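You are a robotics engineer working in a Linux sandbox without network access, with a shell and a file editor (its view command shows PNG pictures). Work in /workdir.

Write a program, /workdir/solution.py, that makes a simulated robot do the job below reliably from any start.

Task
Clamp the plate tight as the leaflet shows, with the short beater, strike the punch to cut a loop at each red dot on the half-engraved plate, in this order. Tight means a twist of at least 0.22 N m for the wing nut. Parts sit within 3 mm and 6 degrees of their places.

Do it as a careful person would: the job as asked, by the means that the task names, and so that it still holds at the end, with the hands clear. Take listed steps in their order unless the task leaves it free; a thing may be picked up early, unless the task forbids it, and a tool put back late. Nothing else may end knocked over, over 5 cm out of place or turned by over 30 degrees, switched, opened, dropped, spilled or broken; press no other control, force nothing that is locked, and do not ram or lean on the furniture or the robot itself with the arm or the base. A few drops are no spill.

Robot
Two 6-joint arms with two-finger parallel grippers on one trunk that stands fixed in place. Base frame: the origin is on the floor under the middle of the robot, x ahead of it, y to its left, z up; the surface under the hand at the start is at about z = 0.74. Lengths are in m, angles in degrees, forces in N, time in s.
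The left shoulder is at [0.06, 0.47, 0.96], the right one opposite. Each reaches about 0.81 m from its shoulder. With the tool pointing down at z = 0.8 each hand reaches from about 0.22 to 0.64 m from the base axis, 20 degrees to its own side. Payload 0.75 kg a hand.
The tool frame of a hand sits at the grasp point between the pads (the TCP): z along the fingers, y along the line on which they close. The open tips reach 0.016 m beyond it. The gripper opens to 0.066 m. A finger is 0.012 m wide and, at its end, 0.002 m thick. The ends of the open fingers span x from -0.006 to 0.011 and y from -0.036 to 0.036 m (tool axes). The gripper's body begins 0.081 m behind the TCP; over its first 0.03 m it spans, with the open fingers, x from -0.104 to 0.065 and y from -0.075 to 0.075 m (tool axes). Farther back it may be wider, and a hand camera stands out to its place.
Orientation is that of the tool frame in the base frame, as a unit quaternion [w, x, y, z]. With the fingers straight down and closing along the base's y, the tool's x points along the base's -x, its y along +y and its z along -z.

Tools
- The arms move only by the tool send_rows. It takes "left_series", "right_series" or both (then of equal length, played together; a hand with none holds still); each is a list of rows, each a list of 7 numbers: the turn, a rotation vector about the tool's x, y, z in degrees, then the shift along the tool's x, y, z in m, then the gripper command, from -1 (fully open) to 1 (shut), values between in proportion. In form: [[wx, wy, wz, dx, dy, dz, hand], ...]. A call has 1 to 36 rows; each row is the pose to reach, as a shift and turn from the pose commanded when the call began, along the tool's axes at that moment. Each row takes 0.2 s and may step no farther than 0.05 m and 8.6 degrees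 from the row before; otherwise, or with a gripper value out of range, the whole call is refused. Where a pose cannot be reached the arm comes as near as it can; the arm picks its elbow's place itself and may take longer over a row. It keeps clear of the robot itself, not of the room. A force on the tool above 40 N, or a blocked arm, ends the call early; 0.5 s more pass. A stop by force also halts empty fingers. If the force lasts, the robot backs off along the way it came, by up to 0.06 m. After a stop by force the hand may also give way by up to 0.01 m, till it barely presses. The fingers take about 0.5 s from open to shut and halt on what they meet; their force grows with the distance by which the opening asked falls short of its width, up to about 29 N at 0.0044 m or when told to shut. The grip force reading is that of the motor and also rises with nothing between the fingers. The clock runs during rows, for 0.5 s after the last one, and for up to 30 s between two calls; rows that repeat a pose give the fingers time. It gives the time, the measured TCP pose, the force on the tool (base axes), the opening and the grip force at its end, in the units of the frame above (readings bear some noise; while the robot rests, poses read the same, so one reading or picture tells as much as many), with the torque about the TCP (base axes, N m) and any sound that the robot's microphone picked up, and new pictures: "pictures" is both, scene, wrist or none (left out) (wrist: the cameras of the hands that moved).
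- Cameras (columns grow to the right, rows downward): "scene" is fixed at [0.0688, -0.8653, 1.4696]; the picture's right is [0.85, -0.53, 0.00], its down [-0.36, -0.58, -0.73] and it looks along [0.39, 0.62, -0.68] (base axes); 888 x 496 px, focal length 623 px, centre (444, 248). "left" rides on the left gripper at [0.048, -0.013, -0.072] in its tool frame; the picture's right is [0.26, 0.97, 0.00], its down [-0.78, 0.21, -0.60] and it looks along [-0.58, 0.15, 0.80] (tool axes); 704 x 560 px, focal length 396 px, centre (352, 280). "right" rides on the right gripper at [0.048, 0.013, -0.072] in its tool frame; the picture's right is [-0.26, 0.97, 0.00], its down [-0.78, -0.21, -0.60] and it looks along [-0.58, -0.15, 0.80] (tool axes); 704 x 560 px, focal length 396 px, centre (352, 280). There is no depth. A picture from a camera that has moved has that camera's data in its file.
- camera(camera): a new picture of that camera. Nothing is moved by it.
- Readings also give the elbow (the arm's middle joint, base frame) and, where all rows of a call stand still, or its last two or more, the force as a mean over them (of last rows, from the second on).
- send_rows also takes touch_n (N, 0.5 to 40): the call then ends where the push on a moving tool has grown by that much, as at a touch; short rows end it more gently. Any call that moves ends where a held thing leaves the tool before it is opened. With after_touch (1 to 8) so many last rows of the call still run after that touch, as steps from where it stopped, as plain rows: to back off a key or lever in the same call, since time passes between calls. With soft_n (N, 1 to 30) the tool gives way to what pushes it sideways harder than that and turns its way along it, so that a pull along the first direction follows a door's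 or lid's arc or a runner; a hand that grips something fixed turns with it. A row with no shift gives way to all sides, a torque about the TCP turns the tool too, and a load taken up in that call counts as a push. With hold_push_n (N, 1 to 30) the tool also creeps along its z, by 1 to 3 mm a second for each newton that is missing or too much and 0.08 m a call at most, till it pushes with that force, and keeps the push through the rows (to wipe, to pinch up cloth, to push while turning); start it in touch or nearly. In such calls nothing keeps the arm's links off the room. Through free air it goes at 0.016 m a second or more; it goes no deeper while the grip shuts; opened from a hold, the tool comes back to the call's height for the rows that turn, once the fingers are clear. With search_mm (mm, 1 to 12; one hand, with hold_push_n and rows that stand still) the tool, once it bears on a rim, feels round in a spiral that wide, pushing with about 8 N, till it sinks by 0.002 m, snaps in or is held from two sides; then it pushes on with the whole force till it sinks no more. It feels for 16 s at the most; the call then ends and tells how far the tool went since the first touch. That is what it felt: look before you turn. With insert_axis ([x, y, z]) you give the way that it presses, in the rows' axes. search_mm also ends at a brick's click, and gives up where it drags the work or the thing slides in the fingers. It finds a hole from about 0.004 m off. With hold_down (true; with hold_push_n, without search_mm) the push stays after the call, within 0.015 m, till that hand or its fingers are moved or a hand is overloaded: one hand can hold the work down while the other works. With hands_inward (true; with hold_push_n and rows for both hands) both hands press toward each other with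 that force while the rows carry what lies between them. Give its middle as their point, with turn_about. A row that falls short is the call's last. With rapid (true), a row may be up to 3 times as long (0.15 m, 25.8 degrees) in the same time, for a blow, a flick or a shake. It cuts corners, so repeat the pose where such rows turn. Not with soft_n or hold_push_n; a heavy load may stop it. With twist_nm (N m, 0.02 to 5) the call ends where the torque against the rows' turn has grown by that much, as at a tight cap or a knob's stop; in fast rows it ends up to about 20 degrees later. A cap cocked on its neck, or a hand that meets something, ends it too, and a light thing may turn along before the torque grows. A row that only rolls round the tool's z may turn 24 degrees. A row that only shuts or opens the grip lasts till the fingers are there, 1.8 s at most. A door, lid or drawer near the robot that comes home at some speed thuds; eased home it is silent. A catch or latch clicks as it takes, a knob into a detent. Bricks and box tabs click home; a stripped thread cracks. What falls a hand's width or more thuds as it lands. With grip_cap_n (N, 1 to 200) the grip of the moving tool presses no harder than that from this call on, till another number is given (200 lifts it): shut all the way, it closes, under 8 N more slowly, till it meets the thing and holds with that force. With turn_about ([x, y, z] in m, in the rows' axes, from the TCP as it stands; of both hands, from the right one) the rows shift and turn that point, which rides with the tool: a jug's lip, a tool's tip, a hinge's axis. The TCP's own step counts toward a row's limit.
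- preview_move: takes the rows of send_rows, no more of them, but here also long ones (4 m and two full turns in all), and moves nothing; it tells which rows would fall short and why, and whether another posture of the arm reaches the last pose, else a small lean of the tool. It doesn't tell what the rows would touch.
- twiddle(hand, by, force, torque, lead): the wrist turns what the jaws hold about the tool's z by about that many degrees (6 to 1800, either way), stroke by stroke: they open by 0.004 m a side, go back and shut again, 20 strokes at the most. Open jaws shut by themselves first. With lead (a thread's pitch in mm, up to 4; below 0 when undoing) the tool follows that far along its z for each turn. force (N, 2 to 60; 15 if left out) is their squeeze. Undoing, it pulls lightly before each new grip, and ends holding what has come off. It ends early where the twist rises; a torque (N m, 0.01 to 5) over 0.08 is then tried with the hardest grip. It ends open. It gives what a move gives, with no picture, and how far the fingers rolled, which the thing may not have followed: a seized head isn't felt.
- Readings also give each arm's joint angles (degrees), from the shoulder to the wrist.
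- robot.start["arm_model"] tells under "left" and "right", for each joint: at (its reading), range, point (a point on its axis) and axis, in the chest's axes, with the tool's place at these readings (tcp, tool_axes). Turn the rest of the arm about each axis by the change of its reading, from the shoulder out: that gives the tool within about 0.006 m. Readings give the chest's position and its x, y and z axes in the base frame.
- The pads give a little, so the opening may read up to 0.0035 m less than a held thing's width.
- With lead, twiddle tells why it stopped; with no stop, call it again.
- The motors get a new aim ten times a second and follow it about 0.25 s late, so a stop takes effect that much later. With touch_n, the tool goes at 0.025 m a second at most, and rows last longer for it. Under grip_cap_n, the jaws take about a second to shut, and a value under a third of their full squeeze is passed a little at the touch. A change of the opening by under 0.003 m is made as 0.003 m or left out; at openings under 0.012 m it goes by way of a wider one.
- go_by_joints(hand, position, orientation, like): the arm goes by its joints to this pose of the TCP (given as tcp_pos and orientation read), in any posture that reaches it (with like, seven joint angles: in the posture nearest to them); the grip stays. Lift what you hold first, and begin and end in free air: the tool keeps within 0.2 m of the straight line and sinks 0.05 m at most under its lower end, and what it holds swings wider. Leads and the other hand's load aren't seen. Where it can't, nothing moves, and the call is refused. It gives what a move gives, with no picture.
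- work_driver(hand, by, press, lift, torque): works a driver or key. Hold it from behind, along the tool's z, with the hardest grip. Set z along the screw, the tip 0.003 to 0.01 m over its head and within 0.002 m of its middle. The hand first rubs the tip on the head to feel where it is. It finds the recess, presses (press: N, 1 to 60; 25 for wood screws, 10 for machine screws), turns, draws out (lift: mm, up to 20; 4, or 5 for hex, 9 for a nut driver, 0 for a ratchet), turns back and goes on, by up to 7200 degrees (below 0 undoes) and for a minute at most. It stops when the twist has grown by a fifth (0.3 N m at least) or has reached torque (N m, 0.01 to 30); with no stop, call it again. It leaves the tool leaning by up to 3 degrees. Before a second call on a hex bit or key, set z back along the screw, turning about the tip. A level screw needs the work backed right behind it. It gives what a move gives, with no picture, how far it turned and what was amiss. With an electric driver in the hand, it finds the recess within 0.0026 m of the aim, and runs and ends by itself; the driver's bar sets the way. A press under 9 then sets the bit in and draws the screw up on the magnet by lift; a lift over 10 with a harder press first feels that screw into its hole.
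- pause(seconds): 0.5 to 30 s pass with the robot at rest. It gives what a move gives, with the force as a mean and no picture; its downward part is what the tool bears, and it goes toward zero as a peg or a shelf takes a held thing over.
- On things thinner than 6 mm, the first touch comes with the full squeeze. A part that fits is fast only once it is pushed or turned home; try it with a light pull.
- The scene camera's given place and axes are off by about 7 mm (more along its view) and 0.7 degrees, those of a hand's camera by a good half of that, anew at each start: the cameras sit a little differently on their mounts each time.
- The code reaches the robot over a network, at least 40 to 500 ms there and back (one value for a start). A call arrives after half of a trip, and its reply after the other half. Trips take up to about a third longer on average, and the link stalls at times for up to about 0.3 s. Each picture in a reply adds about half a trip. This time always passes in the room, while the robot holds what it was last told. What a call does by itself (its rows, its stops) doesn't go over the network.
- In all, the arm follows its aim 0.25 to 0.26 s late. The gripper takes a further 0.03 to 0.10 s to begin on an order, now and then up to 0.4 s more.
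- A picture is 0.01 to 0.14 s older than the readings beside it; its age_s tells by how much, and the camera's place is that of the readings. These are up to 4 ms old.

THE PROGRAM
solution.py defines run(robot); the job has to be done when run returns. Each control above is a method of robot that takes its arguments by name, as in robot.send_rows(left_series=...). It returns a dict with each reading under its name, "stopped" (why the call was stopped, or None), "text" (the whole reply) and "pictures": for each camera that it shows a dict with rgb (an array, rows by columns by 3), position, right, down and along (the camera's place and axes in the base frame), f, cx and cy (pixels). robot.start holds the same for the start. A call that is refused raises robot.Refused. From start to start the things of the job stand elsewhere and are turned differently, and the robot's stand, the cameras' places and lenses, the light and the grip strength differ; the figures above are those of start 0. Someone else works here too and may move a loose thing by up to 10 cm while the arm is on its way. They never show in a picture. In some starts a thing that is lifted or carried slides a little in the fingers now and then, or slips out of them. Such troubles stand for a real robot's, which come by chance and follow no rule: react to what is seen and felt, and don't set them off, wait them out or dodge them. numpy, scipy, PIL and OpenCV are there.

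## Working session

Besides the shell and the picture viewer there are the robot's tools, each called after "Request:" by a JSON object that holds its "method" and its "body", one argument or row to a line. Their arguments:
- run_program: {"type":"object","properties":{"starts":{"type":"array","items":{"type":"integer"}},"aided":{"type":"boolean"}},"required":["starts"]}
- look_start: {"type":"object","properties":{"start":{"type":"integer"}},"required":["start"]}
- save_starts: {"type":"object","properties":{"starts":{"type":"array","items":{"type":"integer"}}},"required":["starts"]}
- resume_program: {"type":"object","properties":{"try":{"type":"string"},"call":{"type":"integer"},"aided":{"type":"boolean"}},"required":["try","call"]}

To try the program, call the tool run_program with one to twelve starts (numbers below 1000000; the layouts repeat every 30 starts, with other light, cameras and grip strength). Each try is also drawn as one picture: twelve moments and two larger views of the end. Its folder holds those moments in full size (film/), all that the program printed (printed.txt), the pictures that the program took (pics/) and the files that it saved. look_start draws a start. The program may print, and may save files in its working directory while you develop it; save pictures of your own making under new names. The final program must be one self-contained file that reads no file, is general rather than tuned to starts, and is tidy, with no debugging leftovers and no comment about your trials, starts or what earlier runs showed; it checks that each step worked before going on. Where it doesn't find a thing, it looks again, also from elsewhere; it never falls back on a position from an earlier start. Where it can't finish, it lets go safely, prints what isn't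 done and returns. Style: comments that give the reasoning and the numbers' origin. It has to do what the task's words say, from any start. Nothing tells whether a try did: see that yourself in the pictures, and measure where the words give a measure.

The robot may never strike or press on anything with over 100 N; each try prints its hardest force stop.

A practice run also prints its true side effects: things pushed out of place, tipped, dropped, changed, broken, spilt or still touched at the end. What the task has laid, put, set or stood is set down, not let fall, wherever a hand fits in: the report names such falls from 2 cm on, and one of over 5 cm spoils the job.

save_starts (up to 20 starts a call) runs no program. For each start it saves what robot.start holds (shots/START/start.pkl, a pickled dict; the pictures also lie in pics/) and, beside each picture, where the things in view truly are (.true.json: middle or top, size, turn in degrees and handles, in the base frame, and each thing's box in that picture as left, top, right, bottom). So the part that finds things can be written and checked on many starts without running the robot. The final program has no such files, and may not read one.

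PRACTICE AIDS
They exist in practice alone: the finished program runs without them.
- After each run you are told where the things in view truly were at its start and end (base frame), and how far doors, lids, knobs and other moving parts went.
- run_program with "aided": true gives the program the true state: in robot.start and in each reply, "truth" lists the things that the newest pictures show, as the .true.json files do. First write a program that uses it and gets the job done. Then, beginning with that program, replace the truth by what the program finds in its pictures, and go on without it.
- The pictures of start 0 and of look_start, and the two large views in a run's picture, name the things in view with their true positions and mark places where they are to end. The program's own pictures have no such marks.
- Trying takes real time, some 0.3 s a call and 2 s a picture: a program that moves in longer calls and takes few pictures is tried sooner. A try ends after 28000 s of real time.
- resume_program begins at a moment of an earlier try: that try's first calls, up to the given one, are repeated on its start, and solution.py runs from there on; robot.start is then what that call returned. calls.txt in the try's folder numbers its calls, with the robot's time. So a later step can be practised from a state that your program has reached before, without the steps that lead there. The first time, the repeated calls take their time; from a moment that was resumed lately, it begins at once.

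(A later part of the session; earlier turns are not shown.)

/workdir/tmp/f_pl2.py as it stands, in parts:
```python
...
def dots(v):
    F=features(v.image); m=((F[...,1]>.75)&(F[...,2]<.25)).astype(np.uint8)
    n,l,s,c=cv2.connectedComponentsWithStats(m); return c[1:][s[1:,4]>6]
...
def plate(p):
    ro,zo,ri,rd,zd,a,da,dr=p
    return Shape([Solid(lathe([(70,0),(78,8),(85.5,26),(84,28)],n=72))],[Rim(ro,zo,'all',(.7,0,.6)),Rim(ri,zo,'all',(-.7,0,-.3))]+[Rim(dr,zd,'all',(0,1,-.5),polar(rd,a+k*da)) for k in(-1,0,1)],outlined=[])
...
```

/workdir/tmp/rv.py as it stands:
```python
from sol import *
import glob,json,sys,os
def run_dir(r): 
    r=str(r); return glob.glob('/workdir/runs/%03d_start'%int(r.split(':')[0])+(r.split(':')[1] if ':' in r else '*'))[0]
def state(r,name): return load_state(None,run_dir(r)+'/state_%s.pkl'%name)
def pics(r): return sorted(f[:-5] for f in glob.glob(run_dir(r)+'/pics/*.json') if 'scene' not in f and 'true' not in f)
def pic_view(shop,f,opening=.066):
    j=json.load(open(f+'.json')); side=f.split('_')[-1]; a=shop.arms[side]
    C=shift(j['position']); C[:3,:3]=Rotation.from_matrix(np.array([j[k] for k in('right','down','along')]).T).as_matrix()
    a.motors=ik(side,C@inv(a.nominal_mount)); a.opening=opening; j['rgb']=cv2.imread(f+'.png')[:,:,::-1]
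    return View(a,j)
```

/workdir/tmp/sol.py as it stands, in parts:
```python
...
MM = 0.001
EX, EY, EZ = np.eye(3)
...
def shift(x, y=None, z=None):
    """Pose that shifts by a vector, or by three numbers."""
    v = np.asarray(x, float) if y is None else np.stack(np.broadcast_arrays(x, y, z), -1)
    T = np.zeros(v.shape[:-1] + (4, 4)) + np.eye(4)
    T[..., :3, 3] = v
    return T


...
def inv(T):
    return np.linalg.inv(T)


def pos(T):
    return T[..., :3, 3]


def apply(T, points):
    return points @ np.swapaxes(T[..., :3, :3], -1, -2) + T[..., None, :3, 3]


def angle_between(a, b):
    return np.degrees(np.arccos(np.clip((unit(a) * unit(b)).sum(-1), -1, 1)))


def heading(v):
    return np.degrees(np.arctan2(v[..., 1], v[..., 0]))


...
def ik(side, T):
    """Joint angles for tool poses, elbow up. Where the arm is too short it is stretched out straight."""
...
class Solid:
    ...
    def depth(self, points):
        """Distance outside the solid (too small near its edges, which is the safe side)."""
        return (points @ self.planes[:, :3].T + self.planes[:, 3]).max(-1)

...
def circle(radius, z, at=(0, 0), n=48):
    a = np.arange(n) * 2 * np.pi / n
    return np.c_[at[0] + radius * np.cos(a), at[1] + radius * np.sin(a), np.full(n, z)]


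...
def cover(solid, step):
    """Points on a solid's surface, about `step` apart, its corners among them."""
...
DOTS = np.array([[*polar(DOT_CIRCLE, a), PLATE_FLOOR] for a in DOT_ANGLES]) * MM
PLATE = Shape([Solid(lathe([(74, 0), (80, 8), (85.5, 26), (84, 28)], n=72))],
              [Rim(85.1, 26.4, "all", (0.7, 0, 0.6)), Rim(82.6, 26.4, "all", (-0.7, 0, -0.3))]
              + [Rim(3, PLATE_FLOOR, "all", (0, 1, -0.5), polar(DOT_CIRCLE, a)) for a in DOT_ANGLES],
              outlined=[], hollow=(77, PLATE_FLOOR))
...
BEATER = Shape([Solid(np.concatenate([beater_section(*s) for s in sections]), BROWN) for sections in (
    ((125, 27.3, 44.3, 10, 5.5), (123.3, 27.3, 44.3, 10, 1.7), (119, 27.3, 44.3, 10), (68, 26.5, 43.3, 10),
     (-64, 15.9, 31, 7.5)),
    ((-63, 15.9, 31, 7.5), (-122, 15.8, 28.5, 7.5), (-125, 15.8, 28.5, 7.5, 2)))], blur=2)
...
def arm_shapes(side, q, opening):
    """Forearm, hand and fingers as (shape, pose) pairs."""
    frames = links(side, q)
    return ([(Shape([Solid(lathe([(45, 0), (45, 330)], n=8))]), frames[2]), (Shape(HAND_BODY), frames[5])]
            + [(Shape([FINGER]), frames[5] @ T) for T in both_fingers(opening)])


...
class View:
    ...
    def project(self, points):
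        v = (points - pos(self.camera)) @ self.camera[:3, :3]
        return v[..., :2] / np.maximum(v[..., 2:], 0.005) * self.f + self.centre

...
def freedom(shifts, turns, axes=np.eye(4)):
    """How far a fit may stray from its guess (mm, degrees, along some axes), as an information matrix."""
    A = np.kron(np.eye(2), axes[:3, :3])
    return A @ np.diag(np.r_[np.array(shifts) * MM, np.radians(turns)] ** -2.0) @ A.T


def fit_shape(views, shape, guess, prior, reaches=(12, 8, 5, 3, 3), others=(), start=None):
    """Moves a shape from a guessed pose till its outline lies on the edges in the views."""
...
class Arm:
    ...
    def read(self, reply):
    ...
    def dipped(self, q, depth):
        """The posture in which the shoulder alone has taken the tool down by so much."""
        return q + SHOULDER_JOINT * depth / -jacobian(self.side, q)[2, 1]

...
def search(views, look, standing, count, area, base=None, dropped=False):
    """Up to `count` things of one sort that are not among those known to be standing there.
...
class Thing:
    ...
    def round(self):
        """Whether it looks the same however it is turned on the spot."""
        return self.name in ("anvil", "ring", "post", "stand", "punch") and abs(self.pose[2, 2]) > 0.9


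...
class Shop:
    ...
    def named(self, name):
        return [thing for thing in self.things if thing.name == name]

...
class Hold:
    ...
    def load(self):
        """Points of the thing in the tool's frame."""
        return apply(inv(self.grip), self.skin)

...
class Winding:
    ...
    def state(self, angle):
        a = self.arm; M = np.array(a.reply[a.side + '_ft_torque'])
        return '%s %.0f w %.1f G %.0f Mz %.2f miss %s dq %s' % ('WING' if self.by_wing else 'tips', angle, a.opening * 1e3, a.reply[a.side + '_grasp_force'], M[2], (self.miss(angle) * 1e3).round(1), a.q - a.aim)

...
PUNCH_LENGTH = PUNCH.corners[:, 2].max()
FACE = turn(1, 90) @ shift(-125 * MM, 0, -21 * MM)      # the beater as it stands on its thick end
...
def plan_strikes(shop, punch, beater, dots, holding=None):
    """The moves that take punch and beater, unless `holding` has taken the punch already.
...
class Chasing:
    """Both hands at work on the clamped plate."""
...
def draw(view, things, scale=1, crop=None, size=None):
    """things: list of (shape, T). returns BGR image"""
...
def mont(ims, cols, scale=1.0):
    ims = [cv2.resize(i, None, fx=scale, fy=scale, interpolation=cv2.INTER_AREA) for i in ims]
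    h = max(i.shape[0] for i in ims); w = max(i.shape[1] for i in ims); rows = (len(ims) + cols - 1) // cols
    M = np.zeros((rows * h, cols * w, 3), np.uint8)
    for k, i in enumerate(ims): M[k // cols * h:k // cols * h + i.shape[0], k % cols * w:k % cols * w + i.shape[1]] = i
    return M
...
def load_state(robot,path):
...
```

```bash
cd /workdir/tmp; cat > blow2.py <<'E'
from rv import *
import sol
sol.LOG=lambda s:None
def gap(P,shapes):
    out=[]
    for sh,T in shapes:
        out.append(min(s.depth(apply(inv(T),P)).min() for s in sh.solids)*1e3)
    return np.array(out).round()
skin=np.concatenate([cover(s,4*MM) for s in BEATER.solids])
for r,n in (('71:136','tight'),('71:136','p2'),('71:123','tight'),('71:142','tight'),('71:146','tight'),('71:133','tight'),('71:148','tight'),('71:138','tight'),('71:145','tight'),('71:140','tight')):
    shop=state(r,n); c=Chasing(shop)
    h,s=plan_strikes(shop,*c.tools,c.dots)
    head=shift(c.dots[0]+PUNCH_LENGTH*EZ)@s.end@FACE
    q=ik(s.side,head@s.grip)
    H=shift(c.dots[0])@h.end@h.grip
    qh=ik(h.side,H); sh=arm_shapes(h.side,qh,.01)
    mine=np.concatenate([apply(T,np.concatenate([cover(x,8*MM) for x in S.solids])) for S,T in arm_shapes(s.side,q,.046)])
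    print(r,n,'hold yaw %.0f pitch %.0f z %.0f'%(heading(H[:3,2]),angle_between(H[:3,2],-EZ),pos(h.grip)[2]*1e3),'beater gap',gap(apply(head,skin),sh),'hand gap',gap(mine,sh),'strike yaw %.0f'%heading((head@s.grip)[:3,2]))
E
python3 blow2.py; cd ..; grep -h -E '\] blow' runs/0[5-7]*/log.txt | awk '{print $4,$5,$6,$7}' | awk '{k=$2; if ($4-$3>35) g[k]++; else b[k]++} END{for(k in g) print k,g[k],b[k]; for (k in b) print k,"bad",b[k]}'; for f in runs/0[5-7]*/log.txt; do grep -E '\] blow' $f | awk -v f=$f '{ if ($7-$6<=35) print f,$4,$5,$6,$7}'; done
```

```text
71:136 tight hold yaw -22 pitch 74 z 64 beater gap [91. 25. 22. 24.] hand gap [120.  20.  88.  63.] strike yaw 90
71:136 p2 hold yaw -30 pitch 74 z 64 beater gap [88. 25. 22. 23.] hand gap [125.  26.  89.  69.] strike yaw 90
71:123 tight hold yaw -30 pitch 68 z 71 beater gap [74. 14. 12. 15.] hand gap [86.  8. 87. 61.] strike yaw 82
71:142 tight hold yaw -8 pitch 74 z 64 beater gap [122.  26.  23.  24.] hand gap [126.   9.  94.  65.] strike yaw 90
71:146 tight hold yaw -8 pitch 74 z 64 beater gap [114.  26.  23.  24.] hand gap [129.  13. 103.  67.] strike yaw 90
71:133 tight hold yaw -8 pitch 74 z 64 beater gap [120.  26.  24.  24.] hand gap [132.  19. 113.  83.] strike yaw 82
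71:148 tight hold yaw -15 pitch 74 z 64 beater gap [114.  25.  22.  24.] hand gap [142.  20. 102.  77.] strike yaw 97
71:138 tight hold yaw -15 pitch 74 z 64 beater gap [114.  25.  22.  25.] hand gap [123.  15.  89.  56.] strike yaw 90
71:145 tight hold yaw -15 pitch 74 z 64 beater gap [114.  25.  22.  25.] hand gap [120.  15.  89.  56.] strike yaw 90
71:140 tight hold yaw -22 pitch 74 z 64 beater gap [100.  25.  22.  24.] hand gap [123.  20.  88.  63.] strike yaw 90
0.058 35 6
0.058 bad 6
0.068 bad 5
0.078 bad 10
runs/071_start133/log.txt 0 0.058 0 0
runs/071_start133/log.txt 0 0.068 0 0
runs/071_start133/log.txt 0 0.078 0 0
runs/071_start133/log.txt 0 0.078 0 0
runs/071_start136/log.txt 0 0.058 0.3333 0.1111
runs/071_start136/log.txt 0 0.068 0.3333 0.3333
runs/071_start136/log.txt 0 0.078 0.1111 0.3333
runs/071_start136/log.txt 0 0.078 0.1111 0.1111
runs/071_start142/log.txt 0 0.058 0 2.333
runs/071_start142/log.txt 0 0.068 0 0
runs/071_start142/log.txt 0 0.078 0 0
runs/071_start142/log.txt 0 0.078 0 0
runs/071_start146/log.txt 0 0.058 0 7.333
runs/071_start146/log.txt 0 0.068 0 3
runs/071_start146/log.txt 0 0.078 0 0.4444
runs/071_start146/log.txt 0 0.078 0 1.222
runs/071_start148/log.txt 1 0.058 6.556 1.333
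runs/072_start136/log.txt 0 0.058 0 1.444
runs/072_start136/log.txt 0 0.068 0 2.111
runs/072_start136/log.txt 0 0.078 0 2.778
runs/072_start136/log.txt 0 0.078 0 1.667
```

```bash
cd /workdir/tmp; cat > blow2.py <<'E'
from rv import *
import sol
from scipy.spatial import cKDTree
sol.LOG=lambda s:None
skin=np.concatenate([cover(s,4*MM) for s in BEATER.solids])
names=['fore','rail','cam','d405','wrist','f1','f2']
def parts(side,q,o): return [apply(T,cover(x,5*MM)) for S,T in arm_shapes(side,q,o) for x in S.solids]
for r,n in (('71:136','tight'),('71:136','p2'),('71:123','tight'),('71:142','tight'),('71:146','tight'),('71:133','tight'),('71:148','tight'),('71:138','tight'),('71:145','tight'),('71:140','tight')):
    shop=state(r,n); c=Chasing(shop)
    h,s=plan_strikes(shop,*c.tools,c.dots)
    head=shift(c.dots[0]+PUNCH_LENGTH*EZ)@s.end@FACE
    q=ik(s.side,head@s.grip)
    H=shift(c.dots[0])@h.end@h.grip
    qh=ik(h.side,H); theirs=[cKDTree(p) for p in parts(h.side,qh,.01)]
    out=''
    for d in (-.04,0,.03,.058,.078):
        mine=parts(s.side,shop.arms[s.side].dipped(q,d),.046)
        D=np.array([[t.query(m)[0].min() for t in theirs] for m in mine]); i,j=np.unravel_index(D.argmin(),D.shape)
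        out+=' | %d: %.0f %s-%s'%(d*1e3,D.min()*1e3,names[i],names[j])
    print(r,n,out)
E
python3 blow2.py; cd ..; grep -h TEXT runs/071*/log.txt runs/06*/log.txt | sed 's/^[^]]*\] //; s/[0-9][0-9.]*/N/g' | sort | uniq -c | sort -rn | cut -c1-260 | head -20
```

```text
71:136 tight  | -40: 45 f2-d405 | 0: 24 f2-d405 | 30: 25 f2-d405 | 58: 27 f2-d405 | 78: 31 rail-rail
71:136 p2  | -40: 51 f2-d405 | 0: 31 f2-d405 | 30: 30 f2-d405 | 58: 32 f2-d405 | 78: 35 f2-f2
71:123 tight  | -40: 26 f2-d405 | 0: 9 f2-d405 | 30: 10 f2-d405 | 58: 16 f2-d405 | 78: 18 rail-rail
71:142 tight  | -40: 32 f1-d405 | 0: 11 f1-d405 | 30: 11 f1-d405 | 58: 12 f1-d405 | 78: 15 f1-d405
71:146 tight  | -40: 40 f2-d405 | 0: 16 f2-d405 | 30: 11 f2-d405 | 58: 10 f2-d405 | 78: 10 f2-d405
71:133 tight  | -40: 50 f2-d405 | 0: 22 f2-d405 | 30: 6 f2-d405 | 58: 3 f2-d405 | 78: 2 rail-d405
71:148 tight  | -40: 45 f1-d405 | 0: 24 f1-d405 | 30: 25 f1-d405 | 58: 27 f1-d405 | 78: 31 f1-d405
71:138 tight  | -40: 39 f2-d405 | 0: 18 f2-d405 | 30: 18 f2-d405 | 58: 19 f2-d405 | 78: 23 f2-d405
71:145 tight  | -40: 39 f2-d405 | 0: 18 f2-d405 | 30: 18 f2-d405 | 58: 19 f2-d405 | 78: 23 f2-d405
71:140 tight  | -40: 45 f2-d405 | 0: 24 f2-d405 | 30: 25 f2-d405 | 58: 27 f2-d405 | 78: 31 f2-d405
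      5 TEXT stops so far: N, the hardest at N N
      4 TEXT stopped in row N (right hand): the held thing left the tool; the commanded pose is now the measured one
      4 TEXT stopped in row N (right hand): the force on the tool passed its limit at N N (the readings are from after the stop); the commanded pose is now the measured one
      3 TEXT stopped in row N (left hand): the held thing left the tool; the commanded pose is now the measured one
      3 TEXT every row is in reach
      2 TEXT stops so far: N
      2 TEXT stopped in row N (right hand): the arm was blocked; the commanded pose is now the measured one
      1 TEXT taken
      1 TEXT stopped (right hand): the force on the tool passed its limit at N N (the readings are from after the stop); the commanded pose is now the measured one
```

```bash
cd /workdir/tmp; cat ../src/30_vision.py; cat > tip1.py <<'E'
from rv import *
import sol
sol.LOG=lambda s:None
r='71:136'; shop=state(r,'last'); plate=shop.named('plate')[0]
ims=[]
for n in (1478,1483,1499,1504,1546,1551,1589,1592):
    v=pic_view(shop,run_dir(r)+'/pics/%d_right'%n,.046)
    fit=fit_shape([v],PLATE,plate.pose,freedom([2,2,1],[.4]*3),(10,7,5,3,3),[])
    dot=apply(fit.pose,DOTS)[0]
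    im=draw(v,[],crop=(dot,.014),size=440); ims.append(im)
    c=v.project(dot[None])[0]; w=int(.014*v.f/np.linalg.norm(dot-pos(v.camera))); o=np.round(c-w); s=440/(2*w)
    for rr in (1,2,3):
        for uv in v.project(dot+circle(rr*MM,0,n=24)): x=(uv-o+.5)*s-.5; cv2.circle(im,(int(x[0]),int(x[1])),1,(255,0,0),-1)
    x=(v.project(dot[None]+[.008,0,0])[0]-o+.5)*s; cv2.putText(im,'x',(int(x[0]),int(x[1])),0,.7,(0,0,0),2)
    x=(v.project(dot[None]+[0,.008,0])[0]-o+.5)*s; cv2.putText(im,'y',(int(x[0]),int(x[1])),0,.7,(0,0,0),2)
cv2.imwrite('a.png',mont(ims,4))
E
python3 tip1.py
```

```text
# ----------------------------------------------------------------------------------------------
# Fitting shapes to pictures
# ----------------------------------------------------------------------------------------------

def features(colours):
    """Lightness, redness and yellowness as log ratios, so that the light's strength drops out."""
    c = np.log(colours + 10)
    return np.stack([c.mean(-1), c[..., 0] - c[..., 1], c[..., 1] - c[..., 2]], -1)


def sample(image, uv):
    """The image at pixel positions of any array shape."""
    flat = uv.reshape(-1, 2).astype(np.float32)
    rows = np.resize(flat, (len(flat) // 1000 + 1, 1000, 2))
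    values = cv2.remap(image, rows[..., 0], rows[..., 1], cv2.INTER_LINEAR, borderMode=cv2.BORDER_REPLICATE)
    return values.reshape(rows.shape[0] * 1000, -1)[:len(flat)].reshape(uv.shape[:-1] + image.shape[2:])


class View:
    """A picture from a hand camera, with the arm's state when it was taken."""

    def __init__(self, arm, picture):
        self.arm, self.motors, self.opening = arm, arm.motors.copy(), arm.opening
        self.image = cv2.GaussianBlur(picture["rgb"].astype(np.float32), (0, 0), 0.6)
        light = features(self.image)[..., 0]
        self.grain = np.median(abs(light - cv2.GaussianBlur(light, (0, 0), 2))[light > np.median(light)])
        self.f = picture["f"]
        self.centre = np.array([picture["cx"], picture["cy"]]) - 0.5     # pixels count from their middles
        self.locate()

    def locate(self):
        """Takes the camera's place from the arm's latest calibration."""
        self.tool = fk(self.arm.side, self.motors + self.arm.offsets)
        self.camera = self.tool @ self.arm.mount

    def project(self, points):
        v = (points - pos(self.camera)) @ self.camera[:3, :3]
        return v[..., :2] / np.maximum(v[..., 2:], 0.005) * self.f + self.centre

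    def inside(self, uv, border=0.0):
        size = np.array(self.image.shape[1::-1])
        return ((uv > border) & (uv < size - 1 - border)).all(-1)

    def on_plane(self, uv, z):
        """Where the rays through these pixels meet the level plane at height z."""
        d = (np.asarray(uv, float) - self.centre) / self.f
        rays = np.concatenate([d, np.ones(d.shape[:-1] + (1,))], -1) @ self.camera[:3, :3].T
        return pos(self.camera) + rays * ((z - pos(self.camera)[2]) / np.minimum(rays[..., 2:], -1e-3))

    def fingers(self):
        return [(SLIM_FINGER, self.tool @ T) for T in both_fingers(self.opening)]

    def hidden(self, points, others=(), margin=1.5 * MM):
        """Which points lie behind the camera's own fingers or behind other (solid, pose) pairs."""
        hidden = np.zeros(len(points), bool)
        for solid, T in self.fingers() + list(others):
            back = inv(T)
            hidden |= solid.hides(apply(back, pos(self.camera)[None])[0], apply(back, points), margin)
        return hidden

    def runs_across(self, uv, normals):
        """Whether the picture changes along the normals there, and not so much sideways."""
        spots = uv[:, None] + np.array([[-1], [0], [1]]) * normals[:, None]
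        changes = [(features(sample(self.image, spots + way[:, None]))
                    - features(sample(self.image, spots - way[:, None]))) ** 2
                   for way in (1.5 * normals, 1.5 * normals[:, ::-1] * [1, -1])]
        return changes[0].sum((1, 2)) > 3 * changes[1].sum((1, 2))

    def find_edges(self, uv, normals, contrasts, reach):
        """Along each normal, the offset in pixels of the best edge within reach, and its strength."""
        t = np.arange(-reach - 2.5, reach + 2.51, 0.5)
        line = uv[:, None] + t[:, None] * normals[:, None]
        along = (normals[:, ::-1] * [1, -1])[:, None]
        profile = sum(sample(self.image, line + s * along) for s in (-1, 0, 1)) / 3
        F = features(profile)
        step = (F[:, 1:-9] + F[:, 3:-7] - F[:, 7:-3] - F[:, 9:-1]) / 2
        # Where no contrast is known any step counts, less the gentle slope of a shadow round it.
        slope = (F[:, :-10] + F[:, 1:-9] - F[:, 3:-7] - F[:, 2:-8]
                 + F[:, 7:-3] + F[:, 8:-2] - F[:, 9:-1] - F[:, 10:]) / 2
        strength = np.where(contrasts.any(1)[:, None], (step * contrasts[:, None]).sum(-1),
                            np.linalg.norm((step - 0.5 * slope) * [1.5, 1.5, 1], axis=-1))
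        t = t[5:-5]
        best = np.argmax(strength * (1 - 0.4 * (t / reach) ** 2), 1)
        k = np.arange(len(best))
        # The logarithm would pull an edge to its dark side, so the plain colours place it.
        window = profile[k[:, None], best[:, None] + np.arange(1, 10)]
        fall = np.einsum("nkc,nc->nk", window[:, :-1] - window[:, 1:], window[:, 0] - window[:, -1])
        fall = np.maximum(fall, 0) ** 2
        fine = fall @ (np.arange(8) - 3.5) * 0.5 / (fall.sum(1) + 1e-9)
        return t[best] + fine, strength[k, best]


def outline(view, shape, T, spacing=4.0):
    """Points on a shape's edges as a view sees it: in its own frame, with normals and contrasts."""
    eye = apply(inv(T), pos(view.camera)[None])[0]
    found = []
    for solid in shape.outlined:
        uv = view.project(apply(T, solid.corners))
        a = cv2.convexHull(uv.astype(np.float32), returnPoints=False)[:, 0]
        b = np.roll(a, -1)
        length = np.linalg.norm(uv[b] - uv[a], axis=1)
        ends = np.cumsum(length)
        s = np.arange(0, ends[-1], max(spacing, ends[-1] / 150))
        k = np.searchsorted(ends, s, side="right")
        part = (1 - (ends[k] - s) / length[k])[:, None]
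        points = solid.corners[a[k]] * (1 - part) + solid.corners[b[k]] * part
        normals = unit((uv[b] - uv[a])[k][:, ::-1] * [1, -1])
        normals *= np.sign(((uv[a[k]] - uv.mean(0)) * normals).sum(1))[:, None]
        keep = np.ones(len(points), bool)
        for other in shape.solids:
            if other is not solid:
                # Outlines of one material merge, so there the solid behind counts too.
                merge = other.contrast == solid.contrast
                keep &= ~other.hides(eye, eye + (points - eye) * (2 if merge else 0.99), 0.2 * MM)
        found.append((points[keep], normals[keep], solid.contrast))
    for rim in shape.rims:
        if (eye - rim.centre)[2] * rim.facing <= 0:
            continue
        pixels = 2 * np.pi * rim.radius * view.f / np.linalg.norm(eye - rim.centre)
        out = circle(1, 0, n=int(np.clip(pixels / spacing, 12, 200)))
        points = rim.centre + rim.radius * out
        toward = (unit(eye - points) * out).sum(1)
        keep = {"near": toward > 0.03, "far": toward < -0.03, "all": toward > -2}[rim.half]
        for solid in shape.solids:
            if solid.depth(rim.centre) > MM or rim.radius > 0.1:
                keep &= ~solid.hides(eye, eye + (points - eye) * 0.98, 0.2 * MM)
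        uv = view.project(apply(T, points))
        normals = unit((np.roll(uv, 1, 0) - np.roll(uv, -1, 0))[:, ::-1] * [1, -1])
        normals *= np.sign(((view.project(apply(T, points + 1e-4 * out)) - uv) * normals).sum(1))[:, None]
        found.append((points[keep], normals[keep], rim.contrast))
    return (np.concatenate([p for p, _, _ in found]), np.concatenate([n for _, n, _ in found]),
            np.concatenate([np.tile(c or (0, 0, 0), (len(p), 1)) for p, _, c in found]))


class Fit:
    """A fitted pose; `match` is the share of the `count` expected edge points that were found."""

    def __init__(self, pose, match, count, information):
        self.pose, self.match, self.count, self.information = pose, match, count, information


def freedom(shifts, turns, axes=np.eye(4)):
    """How far a fit may stray from its guess (mm, degrees, along some axes), as an information matrix."""
    A = np.kron(np.eye(2), axes[:3, :3])
    return A @ np.diag(np.r_[np.array(shifts) * MM, np.radians(turns)] ** -2.0) @ A.T


def fit_shape(views, shape, guess, prior, reaches=(12, 8, 5, 3, 3), others=(), start=None):
    """Moves a shape from a guessed pose till its outline lies on the edges in the views."""
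    T = (guess if start is None else start).copy()
    match, count, H = 0.0, 0, prior
    for reach in reaches:
        pairs, count = [], 0
        for view in views:
            points, normals, contrasts = outline(view, shape, T)
            uv = view.project(apply(T, points))
            seen = view.inside(uv, 4)
            seen[seen] = ~view.hidden(apply(T, points[seen]), others)
            if seen.sum() >= 4:
                offsets, strength = view.find_edges(uv[seen], normals[seen], contrasts[seen], reach)
                # Bare steel on the grey table gives the faintest edges; grain stays under this.
                edge = strength > np.where(contrasts[seen].any(1), 0.12, np.clip(14 * view.grain, 0.06, 0.12))
                target = uv[seen] + offsets[:, None] * normals[seen]
                edge &= contrasts[seen].any(1) | view.runs_across(target, normals[seen])
                pairs.append((view, points[seen][edge], normals[seen][edge], target[edge]))
                count += seen.sum()
        if not pairs:
            return Fit(T, 0.0, 0, prior)
        for _ in range(4):
            residual, slopes = [], []
            for view, points, normals, target in pairs:
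                P = apply(T, points)
                v = (P - pos(view.camera)) @ view.camera[:3, :3]
                g = np.c_[normals, -(normals * v[:, :2]).sum(1) / v[:, 2]] * (view.f / v[:, 2:])
                g = g @ view.camera[:3, :3].T
                residual.append(((view.project(P) - target) * normals).sum(1))
                slopes.append(np.c_[g, np.cross(P - pos(T), g)])
            residual, slopes = np.concatenate(residual), np.concatenate(slopes)
            # Neighbouring points share their errors, so they count with three times their scatter.
            scatter = max(0.5, reach / 5)
            weight = 1 / (1 + (residual / scatter) ** 2) / (3 * scatter) ** 2
            H = slopes.T * weight @ slopes + prior
            strayed = np.r_[pos(T) - pos(guess), untwist(T @ inv(guess))[3:]]
            step = -np.linalg.solve(H, slopes.T * weight @ residual + prior @ strayed)
            T = about(pos(T), twist(step)) @ T
        match = (abs(residual) < shape.blur).sum() / count
    return Fit(T, match, count, H)


class Chart:
    """A level plane as a grid, onto which views are laid so that searches are in metres."""

    def __init__(self, low, high, z, cell):
        x, y = (np.arange(a, b, cell) for a, b in zip(low, high))
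        self.points = np.stack(np.broadcast_arrays(x[:, None], y[None], z), -1)
        self.cell = cell

    def lay(self, view, others=()):
        """The view's features on the grid, and where the grid is in sight."""
        uv = view.project(self.points)
        clear = np.ones(view.image.shape[:2], np.float32)
        for k, (solid, T) in enumerate(view.fingers() + list(others)):
            corners = apply(T, solid.corners)
            if ((corners - pos(view.camera)) @ view.camera[:3, 2]).min() > 0 or k < 2:
                hull = cv2.convexHull(np.clip(view.project(corners), -3000, 3000).astype(np.int32))
                cv2.fillConvexPoly(clear, hull, 0)
                cv2.polylines(clear, [hull], True, 0, 13 if k < 2 else 5)
        return features(sample(view.image, uv)), (sample(clear, uv) > 0.99) & view.inside(uv, 2)

    def band(self, values, seen, inner, outer):
        """Mean of the values seen between two radii (mm) round each cell, and the share seen."""
        n = int(outer * MM / self.cell) + 1
        r = np.hypot(*np.mgrid[-n:n + 1, -n:n + 1]) * self.cell / MM
        kernel = ((r >= inner) & (r <= outer)).astype(np.float32)
        total, share = (cv2.filter2D(a.astype(np.float32), -1, kernel / kernel.sum(),
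                                     borderType=cv2.BORDER_CONSTANT) for a in (values * seen, seen))
        return total / np.maximum(share, 0.05), share

    def peak(self, score):
        return self.points[np.unravel_index(np.argmax(score), score.shape)]
```

View /workdir/tmp/a.png

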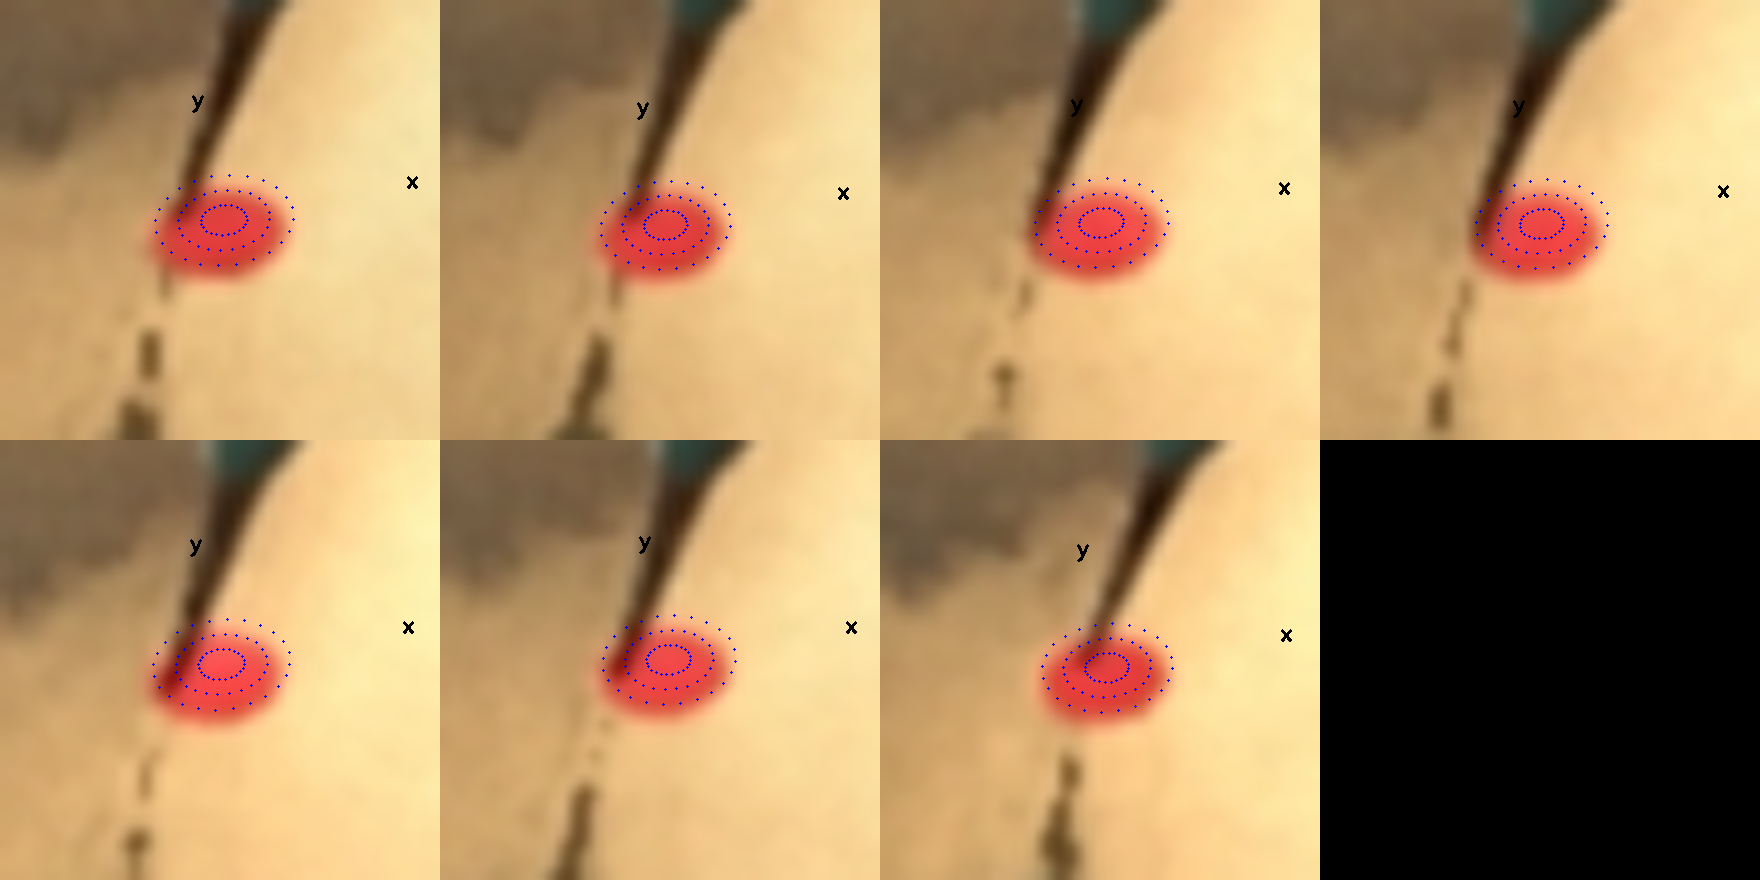

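```bash
cd /workdir/tmp; cat > tipdata.py <<'E'
from rv import *
import sol,re,pickle
sol.LOG=lambda s:None
out=[]
for d in sorted(glob.glob('/workdir/runs/0[5-9]*_start*')):
    if not os.path.exists(d+'/log.txt'): continue
    L=open(d+'/log.txt').read().split('\n')
    if not any('] blow' in l for l in L): continue
    run,st=re.findall(r'(\d+)_start(\d+)',d)[0]; r='%d:%s'%(int(run),st)
    if os.path.exists(d+'/state_last.pkl'): path=d+'/state_last.pkl'
    elif run in('072','073'): path='/workdir/runs/071_start%s/state_p2.pkl'%st
    else: continue
    try: shop=load_state(None,path)
    except Exception as e: print(r,'skip',e); continue
    fs=sorted(glob.glob(d+'/pics/*_right.png'),key=lambda f:int(os.path.basename(f).split('_')[0]))[-70:]
    small=[cv2.resize(cv2.imread(f),(88,70),interpolation=cv2.INTER_AREA).astype(np.float32) for f in fs]
    k=-1; last=0
    for i,l in enumerate(L):
        if '] aside' in l: k+=1
        if '] watch' in l:
            n=int(l.split('#')[-1]); im=cv2.resize(cv2.imread(d+'/d%03d.jpg'%n),(88,70),interpolation=cv2.INTER_AREA)
            e=[np.median(abs(s-im))+.1*np.mean(abs(s-im)) for s in small]; j=int(np.argmin(e))
            nxt=L[i+1]; kind='after' if '] blow' in nxt else 'tip'
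            later=[x for x in L[i+2:] if re.search(r'\] (tip|blow)',x)]
            pre=kind=='tip' and later and '] blow' in later[0]
            out.append(dict(r=r,path=path,file=fs[j][:-4],n=n,k=k,kind='pre' if pre else kind,line=nxt,blow=later[0] if pre else nxt if kind=='after' else None,watch=l))
    print(r,len(out))
pickle.dump(out,open('tips.pkl','wb'))
E
python3 tipdata.py; cat > tip2.py <<'E'
from rv import *
import sol,pickle
sol.LOG=lambda s:None
ims=[]; shops={}
for e in pickle.load(open('tips.pkl','rb')):
    if e['kind']!='pre': continue
    shop=shops.setdefault(e['path'],None) or load_state(None,e['path']); shops[e['path']]=shop; plate=shop.named('plate')[0]
    v=pic_view(shop,e['file'],.046); k=int(e['blow'].split()[3])
    fit=fit_shape([v],PLATE,plate.pose,freedom([2,2,1],[.4]*3),(10,7,5,3,3),[])
    dot=apply(fit.pose,DOTS)[k]
    im=draw(v,[],crop=(dot,.011),size=230); ims.append(im)
    b=e['blow'].split(); ok=float(b[6])-float(b[5])>35
    cv2.putText(im,'%s k%d %s'%(e['r'],k,'cut' if ok else 'NO'),(2,225),0,.55,(255,0,0) if ok else (0,0,0),2)
cv2.imwrite('a.png',mont(ims,8))
E
python3 tip2.py
```

```text
58:102 6
58:105 13
58:117 21
58:90 33
58:95 41
58:96 48
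58:99 59
71:123 67
71:133 79
71:136 96
71:138 102
71:140 109
71:142 120
71:145 130
71:146 138
71:148 155
72:136 167
73:123 171
```

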